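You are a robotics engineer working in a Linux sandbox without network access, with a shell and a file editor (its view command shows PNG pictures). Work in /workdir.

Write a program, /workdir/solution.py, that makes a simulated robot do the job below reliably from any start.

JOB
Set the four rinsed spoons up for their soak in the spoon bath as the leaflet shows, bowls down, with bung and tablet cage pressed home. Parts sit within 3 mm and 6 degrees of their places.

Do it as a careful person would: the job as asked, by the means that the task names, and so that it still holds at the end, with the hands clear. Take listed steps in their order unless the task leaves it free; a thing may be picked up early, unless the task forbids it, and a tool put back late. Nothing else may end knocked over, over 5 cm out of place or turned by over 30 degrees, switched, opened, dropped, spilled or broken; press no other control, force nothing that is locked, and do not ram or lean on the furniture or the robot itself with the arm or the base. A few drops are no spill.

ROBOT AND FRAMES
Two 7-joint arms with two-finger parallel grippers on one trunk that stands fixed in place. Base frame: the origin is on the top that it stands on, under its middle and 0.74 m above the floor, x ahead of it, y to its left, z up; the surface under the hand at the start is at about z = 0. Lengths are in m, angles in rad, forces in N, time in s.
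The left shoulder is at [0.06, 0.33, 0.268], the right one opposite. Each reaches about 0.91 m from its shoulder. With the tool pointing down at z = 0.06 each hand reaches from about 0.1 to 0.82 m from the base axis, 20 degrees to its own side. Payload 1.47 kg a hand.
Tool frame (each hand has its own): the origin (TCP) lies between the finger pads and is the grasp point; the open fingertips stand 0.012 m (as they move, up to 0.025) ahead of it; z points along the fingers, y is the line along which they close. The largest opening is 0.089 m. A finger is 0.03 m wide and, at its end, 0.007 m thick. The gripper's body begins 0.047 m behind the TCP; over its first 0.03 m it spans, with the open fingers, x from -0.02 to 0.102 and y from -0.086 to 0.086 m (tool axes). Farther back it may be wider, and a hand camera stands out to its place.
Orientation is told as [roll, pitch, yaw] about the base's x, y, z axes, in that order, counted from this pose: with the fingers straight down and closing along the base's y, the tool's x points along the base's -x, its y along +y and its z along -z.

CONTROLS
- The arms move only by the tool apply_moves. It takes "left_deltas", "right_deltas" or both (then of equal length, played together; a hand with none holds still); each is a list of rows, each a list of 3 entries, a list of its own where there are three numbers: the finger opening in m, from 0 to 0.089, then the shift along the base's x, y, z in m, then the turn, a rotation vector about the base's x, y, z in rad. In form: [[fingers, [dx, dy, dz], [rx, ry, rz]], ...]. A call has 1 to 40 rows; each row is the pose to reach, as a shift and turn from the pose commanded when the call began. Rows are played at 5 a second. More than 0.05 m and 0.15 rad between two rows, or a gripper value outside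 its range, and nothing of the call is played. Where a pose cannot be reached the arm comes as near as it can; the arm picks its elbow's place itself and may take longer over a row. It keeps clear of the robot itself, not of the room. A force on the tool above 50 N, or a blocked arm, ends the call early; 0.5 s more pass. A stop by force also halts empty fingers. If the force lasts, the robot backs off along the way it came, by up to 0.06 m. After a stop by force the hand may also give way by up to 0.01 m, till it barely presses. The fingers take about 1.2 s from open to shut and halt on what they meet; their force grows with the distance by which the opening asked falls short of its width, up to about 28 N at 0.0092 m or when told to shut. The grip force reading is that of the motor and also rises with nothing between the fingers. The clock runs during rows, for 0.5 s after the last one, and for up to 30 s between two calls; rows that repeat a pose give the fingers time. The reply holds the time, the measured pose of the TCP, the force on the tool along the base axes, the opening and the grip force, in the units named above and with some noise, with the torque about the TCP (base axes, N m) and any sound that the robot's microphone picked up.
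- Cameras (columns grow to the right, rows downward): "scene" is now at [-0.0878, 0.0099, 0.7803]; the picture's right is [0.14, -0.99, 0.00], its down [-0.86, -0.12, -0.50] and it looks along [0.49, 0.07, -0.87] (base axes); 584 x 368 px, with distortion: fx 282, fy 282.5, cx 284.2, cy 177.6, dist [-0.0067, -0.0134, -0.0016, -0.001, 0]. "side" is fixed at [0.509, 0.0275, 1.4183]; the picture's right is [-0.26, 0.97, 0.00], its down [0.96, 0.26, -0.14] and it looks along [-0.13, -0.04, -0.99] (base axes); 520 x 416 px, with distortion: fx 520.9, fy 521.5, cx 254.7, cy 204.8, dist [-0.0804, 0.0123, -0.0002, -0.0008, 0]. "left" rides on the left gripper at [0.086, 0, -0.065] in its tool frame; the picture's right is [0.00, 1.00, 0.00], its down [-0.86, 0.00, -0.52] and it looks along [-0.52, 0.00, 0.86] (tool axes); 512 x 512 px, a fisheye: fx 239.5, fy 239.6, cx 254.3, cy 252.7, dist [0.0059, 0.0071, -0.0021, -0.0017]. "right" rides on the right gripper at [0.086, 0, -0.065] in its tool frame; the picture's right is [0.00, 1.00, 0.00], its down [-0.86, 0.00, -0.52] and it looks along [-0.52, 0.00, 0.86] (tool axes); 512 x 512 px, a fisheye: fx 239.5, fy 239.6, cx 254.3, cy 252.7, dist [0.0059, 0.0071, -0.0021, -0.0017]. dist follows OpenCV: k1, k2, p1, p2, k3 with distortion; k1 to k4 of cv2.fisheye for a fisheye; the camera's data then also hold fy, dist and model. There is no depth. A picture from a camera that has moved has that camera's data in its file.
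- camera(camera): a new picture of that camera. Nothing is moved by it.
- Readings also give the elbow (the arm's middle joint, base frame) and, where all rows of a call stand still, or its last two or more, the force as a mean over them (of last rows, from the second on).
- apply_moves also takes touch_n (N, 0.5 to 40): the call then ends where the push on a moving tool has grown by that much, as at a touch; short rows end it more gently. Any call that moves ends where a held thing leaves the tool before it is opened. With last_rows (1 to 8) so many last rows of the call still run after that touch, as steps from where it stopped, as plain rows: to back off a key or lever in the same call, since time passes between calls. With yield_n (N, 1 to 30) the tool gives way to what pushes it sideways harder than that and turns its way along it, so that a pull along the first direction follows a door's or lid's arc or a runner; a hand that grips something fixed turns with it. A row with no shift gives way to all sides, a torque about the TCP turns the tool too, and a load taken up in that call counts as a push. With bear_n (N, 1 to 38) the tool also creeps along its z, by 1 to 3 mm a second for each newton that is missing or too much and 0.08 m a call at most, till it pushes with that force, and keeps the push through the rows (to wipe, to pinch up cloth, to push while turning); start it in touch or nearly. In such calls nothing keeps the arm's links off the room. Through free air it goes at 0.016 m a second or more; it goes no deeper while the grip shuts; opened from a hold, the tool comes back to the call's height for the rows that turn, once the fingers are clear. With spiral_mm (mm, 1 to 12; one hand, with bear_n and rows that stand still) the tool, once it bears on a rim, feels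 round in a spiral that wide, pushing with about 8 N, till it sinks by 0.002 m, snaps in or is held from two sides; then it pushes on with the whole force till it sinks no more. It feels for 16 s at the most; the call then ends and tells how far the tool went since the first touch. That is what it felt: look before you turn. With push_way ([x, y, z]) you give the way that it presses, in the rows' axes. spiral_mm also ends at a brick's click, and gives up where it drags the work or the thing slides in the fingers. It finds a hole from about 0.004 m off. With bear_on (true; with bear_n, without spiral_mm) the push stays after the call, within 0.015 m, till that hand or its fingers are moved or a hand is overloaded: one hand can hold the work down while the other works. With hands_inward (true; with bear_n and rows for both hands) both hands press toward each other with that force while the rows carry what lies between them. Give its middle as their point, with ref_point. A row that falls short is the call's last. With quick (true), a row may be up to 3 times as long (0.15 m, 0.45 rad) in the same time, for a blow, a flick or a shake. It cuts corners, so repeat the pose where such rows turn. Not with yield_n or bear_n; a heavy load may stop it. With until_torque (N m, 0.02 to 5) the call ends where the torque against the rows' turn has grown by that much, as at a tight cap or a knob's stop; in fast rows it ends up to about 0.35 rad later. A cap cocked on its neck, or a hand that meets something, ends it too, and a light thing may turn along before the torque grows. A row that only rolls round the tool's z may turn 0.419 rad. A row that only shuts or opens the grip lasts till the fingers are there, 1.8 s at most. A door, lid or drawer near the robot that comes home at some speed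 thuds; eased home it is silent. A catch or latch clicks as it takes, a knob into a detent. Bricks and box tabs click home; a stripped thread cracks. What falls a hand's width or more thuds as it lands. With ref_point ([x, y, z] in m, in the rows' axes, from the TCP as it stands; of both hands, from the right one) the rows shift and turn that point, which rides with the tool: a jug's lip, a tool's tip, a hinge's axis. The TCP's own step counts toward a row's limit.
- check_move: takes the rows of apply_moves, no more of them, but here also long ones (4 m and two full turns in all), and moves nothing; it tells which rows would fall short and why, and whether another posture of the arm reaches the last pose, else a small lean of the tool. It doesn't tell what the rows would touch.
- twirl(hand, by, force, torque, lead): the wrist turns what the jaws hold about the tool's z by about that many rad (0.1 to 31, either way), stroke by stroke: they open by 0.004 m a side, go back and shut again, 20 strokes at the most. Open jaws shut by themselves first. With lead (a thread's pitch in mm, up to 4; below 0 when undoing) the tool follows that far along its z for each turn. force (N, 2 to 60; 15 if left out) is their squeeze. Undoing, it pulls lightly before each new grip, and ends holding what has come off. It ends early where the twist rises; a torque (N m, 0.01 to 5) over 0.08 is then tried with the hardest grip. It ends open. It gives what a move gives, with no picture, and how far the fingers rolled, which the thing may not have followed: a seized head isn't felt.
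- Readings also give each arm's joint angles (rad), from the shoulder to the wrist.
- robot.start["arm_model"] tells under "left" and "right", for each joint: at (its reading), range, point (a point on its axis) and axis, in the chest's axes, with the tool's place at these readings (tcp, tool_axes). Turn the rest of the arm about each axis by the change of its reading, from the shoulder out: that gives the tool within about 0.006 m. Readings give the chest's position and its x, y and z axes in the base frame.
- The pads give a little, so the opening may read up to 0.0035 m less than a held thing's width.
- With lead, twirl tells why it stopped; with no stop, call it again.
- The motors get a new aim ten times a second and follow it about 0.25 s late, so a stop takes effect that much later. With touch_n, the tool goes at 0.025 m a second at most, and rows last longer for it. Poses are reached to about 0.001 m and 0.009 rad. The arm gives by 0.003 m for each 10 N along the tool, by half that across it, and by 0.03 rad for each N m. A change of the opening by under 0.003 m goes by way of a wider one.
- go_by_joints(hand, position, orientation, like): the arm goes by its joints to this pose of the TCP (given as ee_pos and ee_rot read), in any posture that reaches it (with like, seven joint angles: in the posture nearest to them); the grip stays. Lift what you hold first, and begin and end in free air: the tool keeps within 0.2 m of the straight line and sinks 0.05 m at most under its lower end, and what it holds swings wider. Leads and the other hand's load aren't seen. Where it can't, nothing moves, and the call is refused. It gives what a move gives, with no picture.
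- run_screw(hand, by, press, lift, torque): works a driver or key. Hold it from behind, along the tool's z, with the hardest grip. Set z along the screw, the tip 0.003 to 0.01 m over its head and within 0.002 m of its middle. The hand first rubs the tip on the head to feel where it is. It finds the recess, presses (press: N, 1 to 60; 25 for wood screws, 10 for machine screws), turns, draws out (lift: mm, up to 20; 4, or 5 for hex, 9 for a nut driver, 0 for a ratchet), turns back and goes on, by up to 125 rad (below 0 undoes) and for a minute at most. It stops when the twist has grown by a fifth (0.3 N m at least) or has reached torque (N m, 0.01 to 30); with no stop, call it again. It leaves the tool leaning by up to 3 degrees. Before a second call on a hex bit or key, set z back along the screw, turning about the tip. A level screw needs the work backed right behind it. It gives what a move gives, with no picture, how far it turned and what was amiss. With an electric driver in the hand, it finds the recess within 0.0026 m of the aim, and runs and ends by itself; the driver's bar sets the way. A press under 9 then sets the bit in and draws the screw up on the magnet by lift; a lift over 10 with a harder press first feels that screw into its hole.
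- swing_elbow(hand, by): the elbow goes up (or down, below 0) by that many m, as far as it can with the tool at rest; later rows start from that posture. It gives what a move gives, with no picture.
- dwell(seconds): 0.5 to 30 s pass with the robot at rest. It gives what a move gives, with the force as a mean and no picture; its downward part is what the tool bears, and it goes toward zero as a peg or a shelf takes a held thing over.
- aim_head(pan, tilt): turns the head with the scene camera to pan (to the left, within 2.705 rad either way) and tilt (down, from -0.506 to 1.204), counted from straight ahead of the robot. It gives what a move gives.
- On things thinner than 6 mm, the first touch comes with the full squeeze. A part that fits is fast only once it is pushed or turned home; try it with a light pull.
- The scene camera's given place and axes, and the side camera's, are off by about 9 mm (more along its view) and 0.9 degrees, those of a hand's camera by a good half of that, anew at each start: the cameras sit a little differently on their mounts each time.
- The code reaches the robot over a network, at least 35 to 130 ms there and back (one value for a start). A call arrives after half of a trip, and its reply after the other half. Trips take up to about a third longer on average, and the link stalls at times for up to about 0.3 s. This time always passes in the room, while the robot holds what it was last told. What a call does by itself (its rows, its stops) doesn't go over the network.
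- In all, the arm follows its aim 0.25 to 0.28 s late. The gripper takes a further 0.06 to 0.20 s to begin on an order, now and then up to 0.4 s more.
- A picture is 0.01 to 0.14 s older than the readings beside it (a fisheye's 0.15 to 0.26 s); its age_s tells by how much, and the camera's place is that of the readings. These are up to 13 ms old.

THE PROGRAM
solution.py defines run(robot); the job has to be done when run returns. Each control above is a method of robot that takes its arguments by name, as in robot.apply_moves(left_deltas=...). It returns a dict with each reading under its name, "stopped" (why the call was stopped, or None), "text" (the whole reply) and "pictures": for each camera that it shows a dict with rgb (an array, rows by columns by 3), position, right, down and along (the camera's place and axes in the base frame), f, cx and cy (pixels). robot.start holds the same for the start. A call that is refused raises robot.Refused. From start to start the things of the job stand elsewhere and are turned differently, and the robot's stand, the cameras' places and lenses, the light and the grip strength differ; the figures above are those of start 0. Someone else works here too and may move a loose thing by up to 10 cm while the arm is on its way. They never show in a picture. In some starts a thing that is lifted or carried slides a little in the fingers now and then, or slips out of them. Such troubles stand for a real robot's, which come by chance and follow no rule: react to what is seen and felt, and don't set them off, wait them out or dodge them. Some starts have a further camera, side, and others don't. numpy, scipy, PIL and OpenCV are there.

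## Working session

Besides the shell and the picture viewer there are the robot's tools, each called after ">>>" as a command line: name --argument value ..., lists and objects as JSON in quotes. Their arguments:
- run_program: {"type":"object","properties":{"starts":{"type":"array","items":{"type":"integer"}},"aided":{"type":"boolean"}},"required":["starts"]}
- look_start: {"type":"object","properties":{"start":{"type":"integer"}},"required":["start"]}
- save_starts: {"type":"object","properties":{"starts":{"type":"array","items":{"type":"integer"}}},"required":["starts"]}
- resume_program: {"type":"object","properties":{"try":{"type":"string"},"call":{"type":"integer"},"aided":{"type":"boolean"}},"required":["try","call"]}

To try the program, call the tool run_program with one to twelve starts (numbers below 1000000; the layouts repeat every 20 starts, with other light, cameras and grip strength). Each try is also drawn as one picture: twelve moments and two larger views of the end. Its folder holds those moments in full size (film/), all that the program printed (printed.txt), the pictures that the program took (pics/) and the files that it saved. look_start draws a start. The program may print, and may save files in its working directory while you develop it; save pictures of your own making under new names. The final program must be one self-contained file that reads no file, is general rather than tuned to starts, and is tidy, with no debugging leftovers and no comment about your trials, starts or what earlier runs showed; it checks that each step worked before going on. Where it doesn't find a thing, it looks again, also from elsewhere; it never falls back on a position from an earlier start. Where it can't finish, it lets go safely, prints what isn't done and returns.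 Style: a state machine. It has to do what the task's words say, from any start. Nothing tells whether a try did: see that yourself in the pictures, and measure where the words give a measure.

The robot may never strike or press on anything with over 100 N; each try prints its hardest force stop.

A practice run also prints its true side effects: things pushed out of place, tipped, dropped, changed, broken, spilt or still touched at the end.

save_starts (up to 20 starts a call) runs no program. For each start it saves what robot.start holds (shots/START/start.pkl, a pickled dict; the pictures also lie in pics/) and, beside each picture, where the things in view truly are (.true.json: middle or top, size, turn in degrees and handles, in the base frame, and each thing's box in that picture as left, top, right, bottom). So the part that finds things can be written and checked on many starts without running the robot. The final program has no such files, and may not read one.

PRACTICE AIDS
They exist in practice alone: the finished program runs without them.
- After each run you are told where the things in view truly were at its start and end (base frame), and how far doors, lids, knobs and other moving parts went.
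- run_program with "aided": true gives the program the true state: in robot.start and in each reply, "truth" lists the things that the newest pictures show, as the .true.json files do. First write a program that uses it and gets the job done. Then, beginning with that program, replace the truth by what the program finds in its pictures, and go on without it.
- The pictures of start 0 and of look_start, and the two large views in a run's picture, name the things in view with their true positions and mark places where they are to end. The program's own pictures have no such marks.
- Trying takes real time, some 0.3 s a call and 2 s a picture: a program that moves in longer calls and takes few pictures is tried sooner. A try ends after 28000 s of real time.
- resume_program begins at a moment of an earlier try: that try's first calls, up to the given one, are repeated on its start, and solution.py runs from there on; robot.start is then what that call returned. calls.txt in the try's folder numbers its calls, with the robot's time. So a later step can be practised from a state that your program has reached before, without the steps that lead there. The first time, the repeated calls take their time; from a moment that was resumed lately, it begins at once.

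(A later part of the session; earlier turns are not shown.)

>>> run_program --starts '[3,4,5,7,14,17]' --aided true

```text
start 3: the program ran to its end; ended at 3560 s after 2359 calls; force stops 21, the hardest at 69 N; side effects: none; picture: runs/020_start3/film.png
truly, at the start (base frame, m): spoon bath middle [0.249, 0.03, 0.026], turned -92.0 degrees; sterilising tablet middle [0.402, -0.057, 0.007], turned -11.0 degrees; blue comb middle [0.284, 0.18, 0.021], turned 0.0 degrees; white comb middle [0.284, 0.225, 0.021], turned 0.0 degrees; steel weight bar middle [0.289, 0.306, 0.019], turned 8.0 degrees; white dosing spoon middle [0.284, -0.208, 0.034], turned 0.0 degrees; brown dosing spoon middle [0.284, -0.318, 0.034], turned 0.0 degrees; brown dosing spoon middle [0.284, -0.152, 0.034], turned 0.0 degrees; red dosing spoon middle [0.284, -0.263, 0.034], turned 0.0 degrees; drain bung middle [0.136, -0.164, 0.008], turned -11.0 degrees; tablet cage middle [0.543, 0.332, 0.009], turned -28.0 degrees; spoon soak leaflet middle [0.613, -0.008, 0.133], turned -93.0 degrees; handle board middle [0.399, 0.435, 0.089], turned 0.0 degrees; short divider middle [0.399, 0.475, 0.037], turned 0.0 degrees; green bottle cap middle [0.236, 0.38, 0.008], turned 90.0 degrees; short divider middle [0.399, 0.515, 0.037], turned 0.0 degrees
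truly, at the end (base frame, m): spoon bath middle [0.244, 0.027, 0.026], turned -91.0 degrees; sterilising tablet middle [0.229, 0.075, 0.013], turned -58.0 degrees; blue comb middle [0.45, 0.157, 0.017], turned -90.0 degrees; white comb middle [0.306, 0.015, 0.041], turned 8.0 degrees; steel weight bar middle [0.289, 0.306, 0.019], turned 8.0 degrees; white dosing spoon middle [0.284, -0.208, 0.034], turned 0.0 degrees; brown dosing spoon middle [0.284, -0.318, 0.034], turned 0.0 degrees; brown dosing spoon middle [0.284, -0.152, 0.034], turned 0.0 degrees; red dosing spoon middle [0.284, -0.263, 0.034], turned 0.0 degrees; drain bung middle [0.628, 0.324, 0.008], turned 85.0 degrees; tablet cage middle [0.229, 0.075, 0.015], turned -92.0 degrees; handle board middle [0.399, 0.439, 0.089], turned 0.0 degrees; short divider middle [0.399, 0.515, 0.037], turned 0.0 degrees; short divider middle [0.399, 0.475, 0.037], turned 0.0 degrees; yellow bottle cap middle [0.236, 0.52, 0.008], turned 90.0 degrees; gift box leaflet middle [0.513, -0.59, 0.133], turned -90.0 degrees
truly, parts that move: red gift box left lid wing turns from 90 (shut) to 0 (open) degrees: 0 at the start, 0 to 0 on the way, 0 at the end; red gift box lid turns from 90 (shut) to 0 (open) degrees: -0 at the start, -0 to -0 on the way, -0 at the end; red gift box lid flap turns from 90 (shut) to 0 (open) degrees: 0 at the start, 0 to 0 on the way, 0 at the end; red gift box left back ear turns from 90 (shut) to 0 (open) degrees: 0 at the start, 0 to 0 on the way, 0 at the end; red gift box left side turns from 90 (shut) to 0 (open) degrees: 0 at the start, 0 to 0 on the way, 0 at the end; red gift box left front ear turns from 90 (shut) to 0 (open) degrees: -0 at the start, -0 to -0 on the way, -0 at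 the end; red gift box back wall turns from 90 (shut) to 0 (open) degrees: -0 at the start, -0 to -0 on the way, -0 at the end
skip the bung would not go into its place
skip the blue comb would not go into its place
Stopped: no room to set the white comb down.
Not in place: white comb, white spoon, first brown spoon, second brown spoon, red spoon, weight bar.

start 4: the program ran to its end; ended at 1922 s after 1405 calls; force stops 0; side effects: none; picture: runs/020_start4/film.png
truly, at the start (base frame, m): spoon bath middle [0.208, 0.02, 0.026], turned 17.0 degrees; sterilising tablet middle [0.321, 0.395, 0.007], turned 143.0 degrees; blue comb middle [0.284, 0.18, 0.021], turned 0.0 degrees; white comb middle [0.284, 0.225, 0.021], turned 0.0 degrees; steel weight bar middle [0.284, 0.27, 0.023], turned 0.0 degrees; white dosing spoon middle [0.284, -0.207, 0.034], turned 0.0 degrees; brown dosing spoon middle [0.284, -0.317, 0.034], turned 0.0 degrees; brown dosing spoon middle [0.284, -0.152, 0.034], turned 0.0 degrees; red dosing spoon middle [0.284, -0.262, 0.034], turned 0.0 degrees; drain bung middle [0.488, -0.209, 0.008], turned 79.0 degrees; tablet cage middle [0.384, 0.091, 0.009], turned -88.0 degrees; spoon soak leaflet middle [0.606, 0.036, 0.133], turned -90.0 degrees; handle board middle [0.399, 0.435, 0.089], turned 0.0 degrees; green bottle cap middle [0.236, 0.38, 0.008], turned 90.0 degrees
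truly, at the end (base frame, m): spoon bath middle [0.209, 0.019, 0.026], turned 17.0 degrees; sterilising tablet middle [0.168, -0.01, 0.013], turned -157.0 degrees; blue comb middle [0.198, 0.052, 0.023], turned 17.0 degrees; white comb middle [0.227, -0.045, 0.023], turned 17.0 degrees; steel weight bar middle [0.213, 0.003, 0.05], turned 17.0 degrees; white dosing spoon middle [0.421, 0.02, 0.011], turned 90.0 degrees; brown dosing spoon middle [0.231, 0.024, 0.036], turned 107.0 degrees; brown dosing spoon middle [0.185, 0.011, 0.036], turned 107.0 degrees; red dosing spoon middle [0.276, 0.038, 0.036], turned 107.0 degrees; drain bung middle [0.254, 0.042, 0.015], turned -143.0 degrees; tablet cage middle [0.167, -0.01, 0.015], turned 18.0 degrees; handle board middle [0.399, 0.435, 0.089], turned 0.0 degrees; short divider middle [0.399, 0.515, 0.037], turned 0.0 degrees; short divider middle [0.399, 0.475, 0.037], turned 0.0 degrees; yellow bottle cap middle [0.236, 0.52, 0.008], turned 90.0 degrees; gift box leaflet middle [0.513, -0.59, 0.133], turned -90.0 degrees
truly, parts that move: red gift box left lid wing turns from 90 (shut) to 0 (open) degrees: 0 at the start, 0 to 0 on the way, 0 at the end; red gift box lid turns from 90 (shut) to 0 (open) degrees: -0 at the start, -0 to -0 on the way, -0 at the end; red gift box lid flap turns from 90 (shut) to 0 (open) degrees: 0 at the start, 0 to 0 on the way, 0 at the end; red gift box left back ear turns from 90 (shut) to 0 (open) degrees: 0 at the start, 0 to 0 on the way, 0 at the end; red gift box left side turns from 90 (shut) to 0 (open) degrees: 0 at the start, 0 to 0 on the way, 0 at the end
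skip the white spoon would not go into its place
Done: all parts are in the bath.

start 5: the program ran to its end; ended at 2017 s after 1368 calls; force stops 1, the hardest at 50 N; side effects: none; picture: runs/020_start5/film.png
truly, at the start (base frame, m): spoon bath middle [0.2, 0.051, 0.026], turned -88.0 degrees; sterilising tablet middle [0.343, 0.131, 0.007], turned -109.0 degrees; blue comb middle [0.178, 0.191, 0.017], turned -2.0 degrees; white comb middle [0.234, 0.275, 0.021], turned 0.0 degrees; steel weight bar middle [0.234, 0.32, 0.023], turned 0.0 degrees; white dosing spoon middle [0.234, -0.158, 0.034], turned 0.0 degrees; brown dosing spoon middle [0.234, -0.268, 0.034], turned 0.0 degrees; brown dosing spoon middle [0.234, -0.102, 0.034], turned 0.0 degrees; red dosing spoon middle [0.234, -0.213, 0.034], turned 0.0 degrees; drain bung middle [0.36, 0.032, 0.008], turned 145.0 degrees; tablet cage middle [0.311, 0.412, 0.009], turned -111.0 degrees; spoon soak leaflet middle [0.57, 0.001, 0.133], turned -88.0 degrees; handle board middle [0.349, 0.485, 0.089], turned 0.0 degrees; short divider middle [0.349, 0.525, 0.037], turned 0.0 degrees; short divider middle [0.349, 0.565, 0.037], turned 0.0 degrees; green bottle cap middle [0.186, 0.43, 0.008], turned 90.0 degrees
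truly, at the end (base frame, m): spoon bath middle [0.198, 0.053, 0.026], turned -87.0 degrees; sterilising tablet middle [0.18, 0.1, 0.013], turned -39.0 degrees; blue comb middle [0.231, 0.053, 0.023], turned 92.0 degrees; white comb middle [0.131, 0.049, 0.023], turned 93.0 degrees; steel weight bar middle [0.181, 0.053, 0.05], turned 92.0 degrees; white dosing spoon middle [0.194, 0.122, 0.036], turned 3.0 degrees; brown dosing spoon middle [0.198, 0.028, 0.036], turned 3.0 degrees; brown dosing spoon middle [0.196, 0.075, 0.036], turned 3.0 degrees; red dosing spoon middle [0.199, -0.018, 0.036], turned 2.0 degrees; drain bung middle [0.209, 0.003, 0.015], turned 109.0 degrees; tablet cage middle [0.18, 0.1, 0.015], turned -87.0 degrees; handle board middle [0.349, 0.488, 0.089], turned 0.0 degrees; gift box leaflet middle [0.463, -0.54, 0.133], turned -90.0 degrees; short divider middle [0.349, 0.525, 0.037], turned 0.0 degrees; short divider middle [0.349, 0.565, 0.037], turned 0.0 degrees; red gift box lid flap middle [0.301, -0.52, 0.002], turned to 0.0 degrees (shut 90.0, open 0.0)
truly, parts that move: red gift box lid flap turns from 90 (shut) to 0 (open) degrees: 0 at the start, 0 to 0 on the way, 0 at the end; red gift box lid turns from 90 (shut) to 0 (open) degrees: -0 at the start, -0 to -0 on the way, -0 at the end; red gift box left lid wing turns from 90 (shut) to 0 (open) degrees: 0 at the start, 0 to 0 on the way, 0 at the end; red gift box back wall turns from 90 (shut) to 0 (open) degrees: -0 at the start, -0 to -0 on the way, -0 at the end; red gift box left back ear turns from 90 (shut) to 0 (open) degrees: 0 at the start, 0 to 0 on the way, 0 at the end; red gift box left side turns from 90 (shut) to 0 (open) degrees: 0 at the start, 0 to 0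 on the way, 0 at the end
Done: all parts are in the bath.

start 7: the program ran to its end; ended at 1498 s after 1076 calls; force stops 10, the hardest at 66 N; side effects: none; picture: runs/020_start7/film.png
truly, at the start (base frame, m): spoon bath middle [0.24, 0.034, 0.026], turned -83.0 degrees; sterilising tablet middle [0.466, 0.342, 0.007], turned -44.0 degrees; blue comb middle [0.284, 0.18, 0.021], turned 0.0 degrees; white comb middle [0.284, 0.225, 0.021], turned 0.0 degrees; steel weight bar middle [0.284, 0.27, 0.023], turned 0.0 degrees; white dosing spoon middle [0.284, -0.208, 0.034], turned 0.0 degrees; brown dosing spoon middle [0.284, -0.318, 0.034], turned 0.0 degrees; brown dosing spoon middle [0.284, -0.152, 0.034], turned 0.0 degrees; red dosing spoon middle [0.284, -0.263, 0.034], turned 0.0 degrees; drain bung middle [0.412, -0.216, 0.008], turned 30.0 degrees; tablet cage middle [0.137, 0.207, 0.009], turned -55.0 degrees; spoon soak leaflet middle [0.601, -0.052, 0.133], turned -88.0 degrees; handle board middle [0.399, 0.435, 0.089], turned 0.0 degrees; green bottle cap middle [0.236, 0.38, 0.008], turned 90.0 degrees; yellow bottle cap middle [0.164, 0.38, 0.008], turned 90.0 degrees; short divider middle [0.399, 0.475, 0.037], turned 0.0 degrees
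truly, at the end (base frame, m): spoon bath middle [0.239, 0.034, 0.026], turned -83.0 degrees; blue comb middle [0.273, 0.038, 0.023], turned -83.0 degrees; white comb middle [0.173, 0.024, 0.023], turned -83.0 degrees; steel weight bar middle [0.223, 0.033, 0.05], turned -82.0 degrees; white dosing spoon middle [0.229, 0.103, 0.036], turned 8.0 degrees; brown dosing spoon middle [0.241, 0.01, 0.036], turned 8.0 degrees; brown dosing spoon middle [0.235, 0.057, 0.036], turned 7.0 degrees; red dosing spoon middle [0.247, -0.037, 0.019], turned 8.0 degrees; drain bung middle [0.571, 0.299, 0.008], turned 131.0 degrees; tablet cage middle [0.217, 0.079, 0.015], turned -86.0 degrees; handle board middle [0.399, 0.435, 0.089], turned 0.0 degrees; short divider middle [0.399, 0.515, 0.037], turned 0.0 degrees; short divider middle [0.399, 0.475, 0.037], turned 0.0 degrees; yellow bottle cap middle [0.236, 0.52, 0.008], turned 90.0 degrees; green bottle cap middle [0.236, 0.45, 0.008], turned 90.0 degrees; gift box leaflet middle [0.513, -0.59, 0.133], turned -90.0 degrees
truly, parts that move: red gift box left lid wing turns from 90 (shut) to 0 (open) degrees: 0 at the start, 0 to 0 on the way, 0 at the end; red gift box lid turns from 90 (shut) to 0 (open) degrees: -0 at the start, -0 to -0 on the way, -0 at the end; red gift box lid flap turns from 90 (shut) to 0 (open) degrees: 0 at the start, 0 to 0 on the way, 0 at the end; red gift box left back ear turns from 90 (shut) to 0 (open) degrees: 0 at the start, 0 to 0 on the way, 0 at the end; red gift box left side turns from 90 (shut) to 0 (open) degrees: 0 at the start, 0 to 0 on the way, 0 at the end
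skip the bung would not go into its place
Done: all parts are in the bath.

start 14: the program ran to its end; ended at 1731 s after 1398 calls; force stops 4, the hardest at 64 N; side effects: none; picture: runs/020_start14/film.png
truly, at the start (base frame, m): spoon bath middle [0.344, 0.046, 0.026], turned -92.0 degrees; sterilising tablet middle [0.339, 0.197, 0.007], turned -179.0 degrees; blue comb middle [0.284, 0.23, 0.021], turned 0.0 degrees; white comb middle [0.284, 0.275, 0.021], turned 0.0 degrees; steel weight bar middle [0.247, 0.365, 0.019], turned 6.0 degrees; white dosing spoon middle [0.284, -0.157, 0.034], turned 0.0 degrees; brown dosing spoon middle [0.284, -0.267, 0.034], turned 0.0 degrees; brown dosing spoon middle [0.284, -0.102, 0.034], turned 0.0 degrees; red dosing spoon middle [0.284, -0.212, 0.034], turned 0.0 degrees; drain bung middle [0.476, -0.146, 0.008], turned 3.0 degrees; tablet cage middle [0.397, 0.361, 0.009], turned -56.0 degrees; wooden bottle carrier middle [0.304, 0.72, 0.031], turned -90.0 degrees; short divider middle [0.399, 0.565, 0.037], turned 0.0 degrees; yellow bottle cap middle [0.236, 0.57, 0.008], turned 90.0 degrees; handle board middle [0.399, 0.485, 0.089], turned 0.0 degrees; short divider middle [0.399, 0.525, 0.037], turned 0.0 degrees
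truly, at the end (base frame, m): spoon bath middle [0.343, 0.044, 0.026], turned -92.0 degrees; sterilising tablet middle [0.328, 0.093, 0.013], turned 179.0 degrees; blue comb middle [0.377, 0.044, 0.023], turned -92.0 degrees; white comb middle [0.276, 0.047, 0.023], turned -92.0 degrees; steel weight bar middle [0.327, 0.046, 0.05], turned -92.0 degrees; white dosing spoon middle [0.344, 0.115, 0.036], turned -2.0 degrees; brown dosing spoon middle [0.342, 0.021, 0.036], turned -2.0 degrees; brown dosing spoon middle [0.342, 0.068, 0.036], turned -2.0 degrees; red dosing spoon middle [0.34, -0.026, 0.036], turned -2.0 degrees; drain bung middle [0.35, -0.006, 0.015], turned -44.0 degrees; tablet cage middle [0.328, 0.093, 0.015], turned 88.0 degrees; handle board middle [0.399, 0.485, 0.089], turned 0.0 degrees; short divider middle [0.399, 0.525, 0.037], turned 0.0 degrees; short divider middle [0.399, 0.565, 0.037], turned 0.0 degrees; gift box leaflet middle [0.513, -0.54, 0.133], turned -90.0 degrees; green bottle cap middle [0.236, 0.5, 0.008], turned 90.0 degrees
truly, parts that move: red gift box lid turns from 90 (shut) to 0 (open) degrees: -0 at the start, -0 to -0 on the way, -0 at the end; red gift box lid flap turns from 90 (shut) to 0 (open) degrees: 0 at the start, 0 to 0 on the way, 0 at the end; red gift box left lid wing turns from 90 (shut) to 0 (open) degrees: 0 at the start, 0 to 0 on the way, 0 at the end; red gift box back wall turns from 90 (shut) to 0 (open) degrees: -0 at the start, -0 to -0 on the way, -0 at the end; red gift box left back ear turns from 90 (shut) to 0 (open) degrees: 0 at the start, 0 to 0 on the way, 0 at the end; red gift box left side turns from 90 (shut) to 0 (open) degrees: 0 at the start, 0 to 0 on the way, 0 at the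 end
Done: all parts are in the bath.

start 17: the program ran to its end; ended at 1391 s after 1203 calls; force stops 26, the hardest at 84 N; side effects: none; picture: runs/020_start17/film.png
truly, at the start (base frame, m): spoon bath middle [0.265, 0.032, 0.026], turned -87.0 degrees; sterilising tablet middle [0.472, -0.097, 0.007], turned 83.0 degrees; blue comb middle [0.284, 0.18, 0.021], turned 0.0 degrees; white comb middle [0.284, 0.225, 0.021], turned 0.0 degrees; steel weight bar middle [0.242, 0.301, 0.019], turned 18.0 degrees; white dosing spoon middle [0.284, -0.208, 0.034], turned 0.0 degrees; brown dosing spoon middle [0.284, -0.318, 0.034], turned 0.0 degrees; brown dosing spoon middle [0.284, -0.152, 0.034], turned 0.0 degrees; red dosing spoon middle [0.284, -0.263, 0.034], turned 0.0 degrees; drain bung middle [0.194, -0.128, 0.008], turned 107.0 degrees; tablet cage middle [0.474, 0.195, 0.009], turned -163.0 degrees; spoon soak leaflet middle [0.624, -0.026, 0.133], turned -91.0 degrees; handle board middle [0.399, 0.435, 0.089], turned 0.0 degrees; short divider middle [0.399, 0.475, 0.037], turned 0.0 degrees; green bottle cap middle [0.236, 0.38, 0.008], turned 90.0 degrees; short divider middle [0.399, 0.515, 0.037], turned 0.0 degrees
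truly, at the end (base frame, m): spoon bath middle [0.264, 0.032, 0.026], turned -87.0 degrees; sterilising tablet middle [0.246, 0.079, 0.013], turned -70.0 degrees; blue comb middle [0.298, 0.034, 0.023], turned -87.0 degrees; white comb middle [0.198, 0.029, 0.023], turned -87.0 degrees; steel weight bar middle [0.247, 0.031, 0.05], turned 93.0 degrees; white dosing spoon middle [0.26, 0.102, 0.019], turned 3.0 degrees; brown dosing spoon middle [0.265, 0.008, 0.036], turned 3.0 degrees; brown dosing spoon middle [0.263, 0.055, 0.019], turned 3.0 degrees; red dosing spoon middle [0.267, -0.038, 0.036], turned 3.0 degrees; drain bung middle [0.609, 0.302, 0.01], turned 164.0 degrees; tablet cage middle [0.246, 0.079, 0.015], turned -88.0 degrees; handle board middle [0.399, 0.435, 0.089], turned 0.0 degrees; short divider middle [0.399, 0.515, 0.037], turned 0.0 degrees; short divider middle [0.399, 0.475, 0.037], turned 0.0 degrees; yellow bottle cap middle [0.236, 0.52, 0.008], turned 90.0 degrees; gift box leaflet middle [0.513, -0.59, 0.133], turned -90.0 degrees
truly, parts that move: red gift box left lid wing turns from 90 (shut) to 0 (open) degrees: 0 at the start, 0 to 0 on the way, 0 at the end; red gift box lid turns from 90 (shut) to 0 (open) degrees: -0 at the start, -0 to -0 on the way, -0 at the end; red gift box lid flap turns from 90 (shut) to 0 (open) degrees: 0 at the start, 0 to 0 on the way, 0 at the end; red gift box left back ear turns from 90 (shut) to 0 (open) degrees: 0 at the start, 0 to 0 on the way, 0 at the end; red gift box left side turns from 90 (shut) to 0 (open) degrees: 0 at the start, 0 to 0 on the way, 0 at the end
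skip the bung would not go into its place
Done: all parts are in the bath.
```

```bash
cd /workdir && ls && wc -l src/*.py && cat build.sh && ls runs | tail -20 && ls data | tail -30
```

```text
K.py
S.py
T.py
U.py
ba.py
build.sh
cal.pkl
dat.py
data
detail.py
fake.py
fit0.py
geo.py
lib0.py
lv.py
mont.py
old4
pics
q.py
runs
shots
showlog.py
solution.py
src
start0
t_cal.py
t_cal2.py
t_clut.py
t_clut2.py
t_col.py
t_err.py
t_fall.py
t_fall2.py
t_fit.py
t_hand.py
t_ik.py
t_rack.py
t_rel.py
t_rel2.py
t_rel3.py
t_search.py
t_shape.py
t_show.py
t_st.py
tmp_a.py
  174 src/a_geometry.py
  140 src/b_vision.py
  183 src/c_search.py
  176 src/d_arm.py
   83 src/dbg.py
  140 src/e_parts.py
  198 src/f_plan.py
  173 src/g_table.py
  444 src/h_job.py
 1711 total
#!/bin/bash
cd /workdir
if [ "$1" = final ]; then cat src/[a-z]_*.py > solution.py; else cat src/[a-z]_*.py src/dbg.py > solution.py; echo "$1" >> solution.py; fi
python3 -c "import solution" && wc -l solution.py
013_start10
014_start10
015_start0
016_start0
017_start0
018_start10
018_start14
018_start17
018_start26
018_start3
018_start4
018_start5
018_start7
019_start0
020_start14
020_start17
020_start3
020_start4
020_start5
020_start7
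010_start2
011_start10
011_start14
011_start17
011_start4
011_start5
011_start6
011_start7
012_start4
016_start0
018_start10
018_start14
018_start17
018_start26
018_start3
018_start4
018_start5
018_start7
check.json
check2.json
```

```bash
cd /workdir && cat src/h_job.py
```

```text
# ---------------------------------------------------------------- the job

# Eye, twist and pitch of the left hand's camera; the right hand mirrors them.
STATIONS = [([0.38, 0.40, 0.37], -1.6, 0.45), ([0.28, 0.24, 0.35], 0.0, 0.4), ([0.44, 0.22, 0.36], 1.6, 0.45), ([0.30, 0.02, 0.34], -0.9, 0.3)]
# Twist, distance, height and pitch of the views round the bath.
BATH_VIEWS = [(-2.14, 0.07, 0.20, 0.0), (-0.74, 0.0, 0.24, 0.45), (0.76, 0.07, 0.19, 0.0), (2.06, 0.02, 0.22, 0.3)]
SEARCH_PLACES = [np.array([x, y, 0]) for x in (0.25, 0.5) for y in (-0.38, -0.13, 0.13, 0.38)]
HOVER, MOST_TRIES = 0.085, 30
# Offsets in mm across the fingers, tried in turn when a round part catches on the way down.
SEARCH = (0, 0, 1.2, -1.2, 2.4, -2.4)


class GiveUp(Exception):
    pass


class Job:
    """The state machine: each state is a method that returns the next one."""

    def __init__(self, robot):
        self.arms = [Arm(robot, side) for side in ("left", "right")]
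        self.table = Table(self.arms)
        self.part = self.grasp = self.taking = self.held = self.seat = None
        self.views, self.surveys, self.unsure = [], 0, False

    @property
    def arm(self):
        return self.grasp.arm

    def run(self):
        state = self.survey
        while state:
            try:
                state = state()
            except (GiveUp, self.arms[0].robot.Refused) as trouble:
                print(f"Stopped: {trouble}.")
                state = self.stop if state not in (self.stop, self.finish) else None

    # ---- moving about

    def other(self, arm):
        return self.arms[arm is self.arms[0]]

    def use(self, arm):
        """Takes the other arm out of the way."""
        self.other(arm).park()
        return arm

    def holding(self):
        return self.held is not None and abs(self.arm.width - self.grasp.width) < min(4 * MM, self.grasp.width / 2)

    def travel(self, arm, goal):
        """Takes the tool to the goal, over whatever is in the way; returns whether it got there."""
        load = self.held(some(self.part.shape.points, 80)) if self.held else np.zeros((1, 3))
        for stops in first(routes(arm, goal, self.table.obstacles(self.part), load), 6):
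            if arm.can_follow(stops):
                return all(arm.at(stop) or arm.move(stop, 0.025 if self.held else 0.04) for stop in stops)
        arm.rise()
        return any(arm.swing(backed(goal, height)) and arm.can_follow([goal]) for height in (HIGH, 0.2)) and arm.move(goal)

    def look_from(self, options):
        """Views from the best of the (cost, (arm, poses)) options that can be reached."""
        obstacles = self.table.obstacles(self.part)
        options = cheapest(options, lambda option: crowding(min(clearance(pose, WIDE, obstacles) for pose in option[1]) - 15 * MM),
                           lambda option: option[0].posture(option[1][0])[0] / 4, limit=8)
        for _, (arm, poses) in first(options, 8):
            arm.grip = WIDE
            if self.use(arm).can_reach(poses[0]) and self.travel(arm, poses[0]):
                return [arm.look() for pose in poses if arm.at(pose) or arm.move(pose, rest=1)]
        return []

    def look_down(self, place, side_on=False):
        """Three views from over the place, a few centimetres apart."""
        options = []
        for arm, twist, height, inward in itertools.product(self.arms, (0, -1.3, 1.3), (0.24, 0.33), (0, 0.07, 0.14)):
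            eye = (place + inward * unit(MIDDLE - place)) * [1, 1, 0] + height * Z
            eye += 0.03 * heading(arm.facing(eye) + twist * arm.outward)
            poses = [arm.viewpoint(eye, twist, 0.45) + 0.035 * heading(angle) for angle in (np.pi, -1.05, 1.05)]
            options.append((4 * (height + inward) + np.linalg.norm(eye - arm.shoulder) + 0.5 * (side_on != bool(twist)), (arm, poses)))
        return self.look_from(options)

    def look_round(self, place):
        """Slanting views of the place from three sides."""
        views, facing = [], min(self.arms, key=lambda arm: np.linalg.norm(arm.tool.pos - place)).facing(place)
        for side in (-2.0, 0, 2.0):
            options = []
            for arm, swerve, height, away in itertools.product(self.arms, (0, -0.35, 0.35, -0.7, 0.7), (0.19, 0.26), (0.13, 0.08)):
                axes = tool_axes(facing + side + swerve)
                eye = place * [1, 1, 0] + away * axes[:, 0] + height * Z
                cost = abs(swerve) + 8 * (height - away) + 2 * np.linalg.norm(arm.tool.pos - place)
                options.append((cost, (arm, [Pose(eye - axes @ CAMERA_PLACE, axes)])))
            views += self.look_from(options)
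        return views

    def plan(self):
        """The cheapest grasp on the part for which the robot itself leaves room."""
        part = self.part

        def hindrance(grasp):
            arm, tool = self.use(grasp.arm), part.pose * grasp.hold
            if not (arm.can_reach(tool) and arm.can_reach(tool.back(STANDBY))):
                return np.inf
            seats = list(first(self.table.seats(part, grasp), 4 * grasp.upright))
            return DETOUR * (bool(seats) and not any(arm.can_reach(seat * grasp.hold) for _, seat in seats))

        best = (np.inf, None)
        for cost, grasp in first(self.table.grasps(part, self.arms), 150):
            if cost >= best[0]:
                break
            best = min(best, (cost + hindrance(grasp), grasp), key=lambda option: option[0])
        if best[1] is None:
            raise GiveUp(f"no way to take hold of the {part.name}")
        return best[1]

    def take_hold(self, grasp):
        """Brings the fingers round the part and shuts them; returns its pose in the tool's frame if they have it."""
        arm, tool = grasp.arm, self.part.pose * grasp.hold
        arm.move(tool.back(0.045))
        arm.move(tool, 0.004, touch_n=4)
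        if not arm.at(tool, 6 * MM, 0.06) or (~tool)(arm.tool.pos)[2] < -3.5 * MM:
            return None
        if arm.reply["stopped"]:
            arm.move(arm.aim.back(1.2 * MM))
        arm.fingers(0.0)
        arm.play([arm.aim])
        fits = abs(arm.width - grasp.width) < min(4 * MM, grasp.width / 2)
        if not fits and (grasp.upright or arm.width < 1.2 * MM):
            arm.fingers(grasp.opening)
            return None
        grasp.width, grasp.sure = arm.width, fits
        held = ~grasp.hold + (~arm.tool)(tool.pos) * [1, 0, 1]
        return held if self.part.round else squared(held, grasp.width)

    def lift(self):
        """Raises the held part clear of the bath's rim."""
        aim = self.arm.aim
        rise = max(0, HOVER - (aim * self.held)(self.part.shape.points)[:, 2].min())
        self.arm.move(aim + rise * Z if self.table.in_bath(aim) else backed(aim, aim.pos[2] + rise), 0.015)

    def set_down(self):
        """Stands the held part on the open table, as upright as the hold allows; returns whether it did."""
        arm = self.arm
        self.lift()
        for _, tool in first(self.table.free_places(self.part, self.grasp, self.held), 8):
            if self.holding() and arm.can_reach(tool) and self.travel(arm, tool + HOVER * Z):
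                if arm.move(tool + 0.02 * Z, 0.008, touch_n=4):
                    arm.move(tool + -2 * MM * Z, 0.0015, touch_n=3)
                self.let_go(self.grasp.width + 2 * RELEASE_GAP)
                return True
        return False

    def let_go(self, opening):
        """Eases off, opens the fingers that far and draws them out."""
        arm = self.arm
        self.part.pose, self.held, arm.grip = arm.tool * self.held, None, opening
        arm.play([arm.aim + 0.3 * MM * max(0, arm.force[2]) * Z] * 4)
        arm.move(arm.aim + (0.14 - arm.aim.pos[2]) * Z if self.table.in_bath(arm.aim) else backed(arm.aim, 0.14), 0.015)

    def over_seat(self, height):
        """The tool's pose with the held part over its seat and the part's foot at that height."""
        seat = self.table.bath * self.seat
        return seat * ~self.held + (height - seat.pos[2]) * Z

    # ---- the states

    def survey(self):
        """Both hands look over the table: camera mounts, bath, parts and clutter."""
        self.surveys += 1
        if self.surveys > 3:
            raise GiveUp("the bath was not found")
        table, overview, clouds = self.table, [], []
        for arm in self.arms:
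            self.use(arm)
            arm.mount, arm.bias, triples = np.zeros(6), np.zeros(3), []
            for eye, twist, pitch in STATIONS:
                station = arm.viewpoint(np.array(eye) * [1, arm.outward, 1], twist + 0.3 * (self.surveys - 1), pitch)
                if arm.swing(station):
                    triples.append([arm.look()])
                    for shift in (0.04 * X, -0.04 * arm.outward * Y):
                        arm.move(station + shift)
                        triples[-1].append(arm.look())
            views = [triple[0] for triple in triples]
            guess, _ = max((find_bath([view], (0.1, -0.25), (0.55, 0.25), rough=True) for view in views),
                           key=lambda found: found[1], default=(None, 0))
            if guess is None:
                return self.survey
            for twist, distance, height, pitch in BATH_VIEWS:
                eye = guess.pos * [1, 1, 0] - distance * heading(arm.facing(guess.pos) + twist * arm.outward) + height * Z
                if arm.swing(arm.viewpoint(eye, twist, pitch)):
                    views.append(arm.look())
            arm.park()
            bath, score = calibrate(views, guess)
            if score < 0.5:
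                return self.survey
            arm.bias = bath.pos[2] * Z
            arm.take(arm.reply)
            table.bath = bath + -arm.bias
            triples = [[view.mapped(Pose(-arm.bias)) for view in triple] for triple in triples]
            overview += [triple[0] for triple in triples]
            clouds += [relief([ahead, start, aside]) for start, ahead, aside in triples]
        chart, table.overview = Chart(overview, *TABLE), overview
        for part in sorted(table.parts, key=lambda part: -part.typical):
            found = table.sightings(part, chart, overview)
            if found and found[0].quality > 0.55:
                table.note(part, found[0])
        table.note_clutter(clouds)
        return self.choose

    def choose(self):
        """Takes up whatever lies loose in the bath, or else the first part that is not yet in its place."""
        if self.unsure:
            return self.inspect
        waiting = self.table.waiting()
        if not waiting:
            return self.finish
        self.part = [waiting[0], *(part for part in waiting if part.pose and self.table.in_bath(part.pose))][-1]
        self.part.tries += 1
        if self.part.tries > MOST_TRIES:
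            raise GiveUp(f"the {self.part.name} would not go into its place")
        return self.reach if self.part.pose else self.find

    def find(self):
        """Looks for the part again: round where it was last, then all over the table."""
        part, table, best = self.part, self.table, Sighting(None, True, 0)
        last = (part.pose or table.bath).pos
        for number, place in enumerate([last, last, *sorted(SEARCH_PLACES, key=lambda place: np.linalg.norm(place - last))]):
            views = self.look_down(place, side_on=number == 1)
            found = table.sightings(part, Chart(views, place - 0.2, place + 0.2), views) if views else []
            if found and found[0].quality > 0.35:
                views += self.look_round(found[0].pose(part.shape.middle))
                better = table.judged(part, found[:10], views)[0]
                if better.quality > best.quality:
                    best, self.views = better, views
            if best.quality > 0.55:
                break
        if best.quality < 0.3:
            raise GiveUp(f"the {part.name} was not found")
        table.note(part, best)
        return self.choose

    def reach(self):
        """Brings the open fingers over the part and measures it from two distances."""
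        part, table = self.part, self.table
        self.grasp, planned = self.plan(), part.pose
        arm, views = self.use(self.arm), [] if part.level else list(self.views)
        arm.grip = self.grasp.opening
        part.failed.append((arm, planned * self.grasp.hold))
        if not self.travel(arm, (planned * self.grasp.hold).back(STANDBY)):
            return self.choose
        for back in (STANDBY, 0.05):
            if back < STANDBY and not arm.move((part.pose * self.grasp.hold).back(back), 0.005, touch_n=5):
                return self.withdraw
            views.append(arm.look())
            pose, score = refine(part, part.pose, views, LEVEL if part.level else LOOSE, table.screens(part))
            if score < 0.22 * part.trust(part.pose):
                return self.withdraw
            self.grasp, part.pose = followed(self.grasp, part, pose, table.floor(pose)), pose
        return self.grip

    def grip(self):
        """Takes the part between the fingers."""
        part = self.part
        self.held = self.take_hold(self.grasp)
        if not self.held:
            return self.withdraw
        part.failed, part.doubts = part.failed[:-1], []
        if part is not self.table.waiting()[0]:
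            return self.put_back
        return self.carry if self.grasp.upright else self.offer if self.grasp.sure and not part.round else self.put_back

    def withdraw(self):
        """Draws the empty fingers back from a part that does not lie as it seemed."""
        self.part.doubts.append(self.part.pose)
        self.unsure |= self.table.in_bath(self.part.pose)
        self.arm.move(backed(self.arm.aim, 0.14), 0.015)
        return self.find

    def offer(self):
        """Holds a fallen part out so that the other hand can take it the right way up."""
        part, table, giver, taker = self.part, self.table, self.arm, self.other(self.arm)
        giving, obstacles = replace(self.grasp, hold=~self.held), table.obstacles(part)
        options = [(cost, replace(grasp, arm=taker)) for cost, grasp in first(takings(part, giving), 12)]
        self.lift()
        if not (options and self.holding() and giver.rise() and giver.straighten()):
            return self.put_back
        for _, self.taking in first(cheapest(options, lambda grasp: table.seating_cost(part, grasp)), 3):
            taker.grip = self.taking.opening
            for _, pose in first(meetings(part, giving, self.taking, obstacles), 4):
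                standby = (pose * self.taking.hold).back(STANDBY)
                if self.holding() and giver.swing(pose * giving.hold) and self.holding():
                    if taker.swing(standby + ASIDE * taker.outward * Y) and taker.can_follow([standby, standby.back(-STANDBY)]) and taker.move(standby):
                        return self.take_over
                    taker.park(ASIDE)
        if self.holding():
            giver.straighten()
        return self.put_back

    def take_over(self):
        """The other hand measures the offered part and takes it; the empty hand makes way."""
        part, giving, taker = self.part, self.grasp, self.taking.arm
        closing = np.abs(self.held.axes[1])
        views = [self.arm.look()]
        part.pose = self.arm.tool * self.held
        for back in (STANDBY, 0.05):
            taker.move((part.pose * self.taking.hold).back(back), 0.005, touch_n=5)
            views.append(taker.look())
            pose, score = refine(part, part.pose, views, np.r_[(4 - 3 * closing) * MM, 0.015 + 0.06 * closing], reaches=(12, 7, 4, 2.5, 1.5))
            part.pose = pose if score > 0.2 else part.pose
        held, empty = self.take_hold(self.taking) if self.holding() else None, self.taking
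        if held:
            self.grasp, self.held, empty = self.taking, held, giving
        empty.arm.fingers(empty.opening)
        empty.arm.move(empty.arm.aim.back(0.08), 0.01)
        empty.arm.park(ASIDE)
        if self.holding():
            self.arm.straighten()
        return self.carry if held and self.holding() else self.put_back

    def carry(self):
        """Lifts the part and brings it over its seat."""
        arm, hold = self.arm, ~self.held
        self.part.tries += 1
        self.lift()
        for _, seat in first(self.table.seats(self.part, replace(self.grasp, hold=hold)), 4):
            self.seat = ~self.table.bath * seat
            if self.holding() and arm.can_reach(seat * hold) and self.travel(arm, self.over_seat(HOVER)):
                return self.align if self.part.tries < MOST_TRIES else self.put_back
        return self.put_back

    def align(self):
        """Measures the bath, and the part in the fingers, from two heights."""
        arm, part, views = self.arm, self.part, []
        for height in (HOVER, part.hover + 8 * MM):
            if not arm.at(self.over_seat(height)):
                arm.move(self.over_seat(height), 0.015, rest=1)
            views.append(arm.look())
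            if not self.holding():
                return self.dropped
            if not self.table.track_bath(views[-1:], self.table.screens(part) + [(part.shape, arm.tool * self.held)]):
                return self.put_back
            if not arm.at(self.over_seat(height), 0.02, 0.3):
                return self.carry
        self.held = held_pose(part, self.held, views)
        return self.feel if part.spans_bath else self.insert

    def feel(self):
        """Dips one end of a comb or the bar under the rim, feels for the wall with it, and levels the part from there."""
        arm, seat = self.arm, self.table.bath * self.seat
        end = (1 if (~self.held).pos[0] > 0 else -1) * (-1) ** self.part.misses

        def dipped(gap, height=0.044, tilt=0.1):
            corner = Pose([end * (HALF_BATH - gap), 0, height - seat.pos[2]], turn(end * tilt * Y))
            return seat * corner * Pose(-end * HALF_LENGTH * X) * ~self.held

        if not (arm.move(dipped(8 * MM, 0.062), rest=1) and arm.move(dipped(8 * MM), 0.003, touch_n=3)):
            return self.missed
        arm.move(dipped(-4 * MM), 0.001, touch_n=2)
        self.held = self.held * Pose((dipped(0.8 * MM).pos - arm.tool.pos) @ seat.axes * X)
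        arm.move(dipped(1.5 * MM))
        return self.insert if arm.move(dipped(MM, 0.04, 0), 0.0012, touch_n=5) else self.missed

    def insert(self):
        """Lowers the part into its seat, and presses it home if it is one that snaps in."""
        arm, part = self.arm, self.part
        aside = heading(tool_yaw(arm.aim.axes)) * SEARCH[part.misses % len(SEARCH)] * MM * part.round
        goal, heard = self.table.bath * self.seat * ~self.held + aside, ""
        if not part.spans_bath:
            arm.move(self.over_seat(part.hover) + aside, rest=1)
        for _ in range(5):
            before = arm.tool.pos[2]
            arm.move(goal + 3 * MM * Z, 0.003, touch_n=4)
            heard += str(arm.reply.get("heard"))
            rubs = before - arm.tool.pos[2] > 1.5 * MM and part.hover - 9 * MM > (arm.tool * self.held).pos[2]
            if not (arm.reply["stopped"] and rubs and self.holding()):
                break
        if arm.at(goal, 9 * MM) and "snap" not in heard:
            arm.move(goal + -7 * MM * Z, 0.0012, touch_n=14 if part.snaps else 3)
            heard += str(arm.reply.get("heard"))
        home = "snap" in heard if part.snaps else arm.tool.pos[2] - goal.pos[2] < (2.5 if part.round else 8) * MM
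        return self.release if home and self.holding() else self.missed

    def missed(self):
        """The part caught on something: tries again, and after a few tries grips it anew."""
        self.part.misses += 1
        return self.carry if self.holding() and self.part.misses % len(SEARCH) else self.put_back

    def release(self):
        """Lets go of the seated part and checks it by sight."""
        part, table, arm = self.part, self.table, self.arm
        self.let_go(self.grasp.width + RELEASE_GAP)
        arm.grip = 0.06
        arm.move(arm.aim + 0.02 * Z)
        views = [arm.look()]
        table.track_bath(views, table.screens(None))
        table.check(part, views)
        self.unsure = part.seated and len(table.waiting()) < 2
        return self.choose

    def inspect(self):
        """Looks whether the parts that lie loose in their seats are still there."""
        table, self.unsure = self.table, False
        tablet, cage, bar = (next(part for part in table.parts if part.shape is shape) for shape in (TABLET, CAGE, BAR))
        loose = [part for part in table.parts if part.seated and (part.shape in (SPOON, BAR) or part is tablet and not cage.seated)]
        views = self.look_down(table.bath.pos) if loose else []
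        if views and table.track_bath(views, table.screens(None)):
            for part in loose:
                table.check(part, views)
            bar.seated &= not table.waiting()
        return self.choose

    def put_back(self):
        """Sets the held part down, to grip it anew."""
        if not (self.holding() and self.set_down()):
            if self.holding():
                raise GiveUp(f"no room to set the {self.part.name} down")
            return self.dropped
        if self.part.misses and self.grasp.upright:
            self.part.doubts.append(self.part.pose)
        return self.find

    def dropped(self):
        """The part has left the fingers: notes where, and looks for it."""
        self.part.pose, self.held, self.unsure = self.arm.tool * self.held, None, True
        return self.find

    def stop(self):
        """Lets go safely of whatever is still held."""
        if self.holding() and not self.set_down() and self.holding():
            self.arm.move(self.arm.aim + -self.arm.aim.pos[2] * Z, 0.004, touch_n=3)
            self.let_go(self.grasp.opening)
        return self.finish

    def finish(self):
        """Takes both hands clear and tells how things stand."""
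        waiting = ", ".join(part.name for part in self.table.waiting())
        print(f"Not in place: {waiting}." if waiting else "Done: all parts are in the bath.")
        for arm in self.arms:
            arm.park()


def run(robot):
    Job(robot).run()
```

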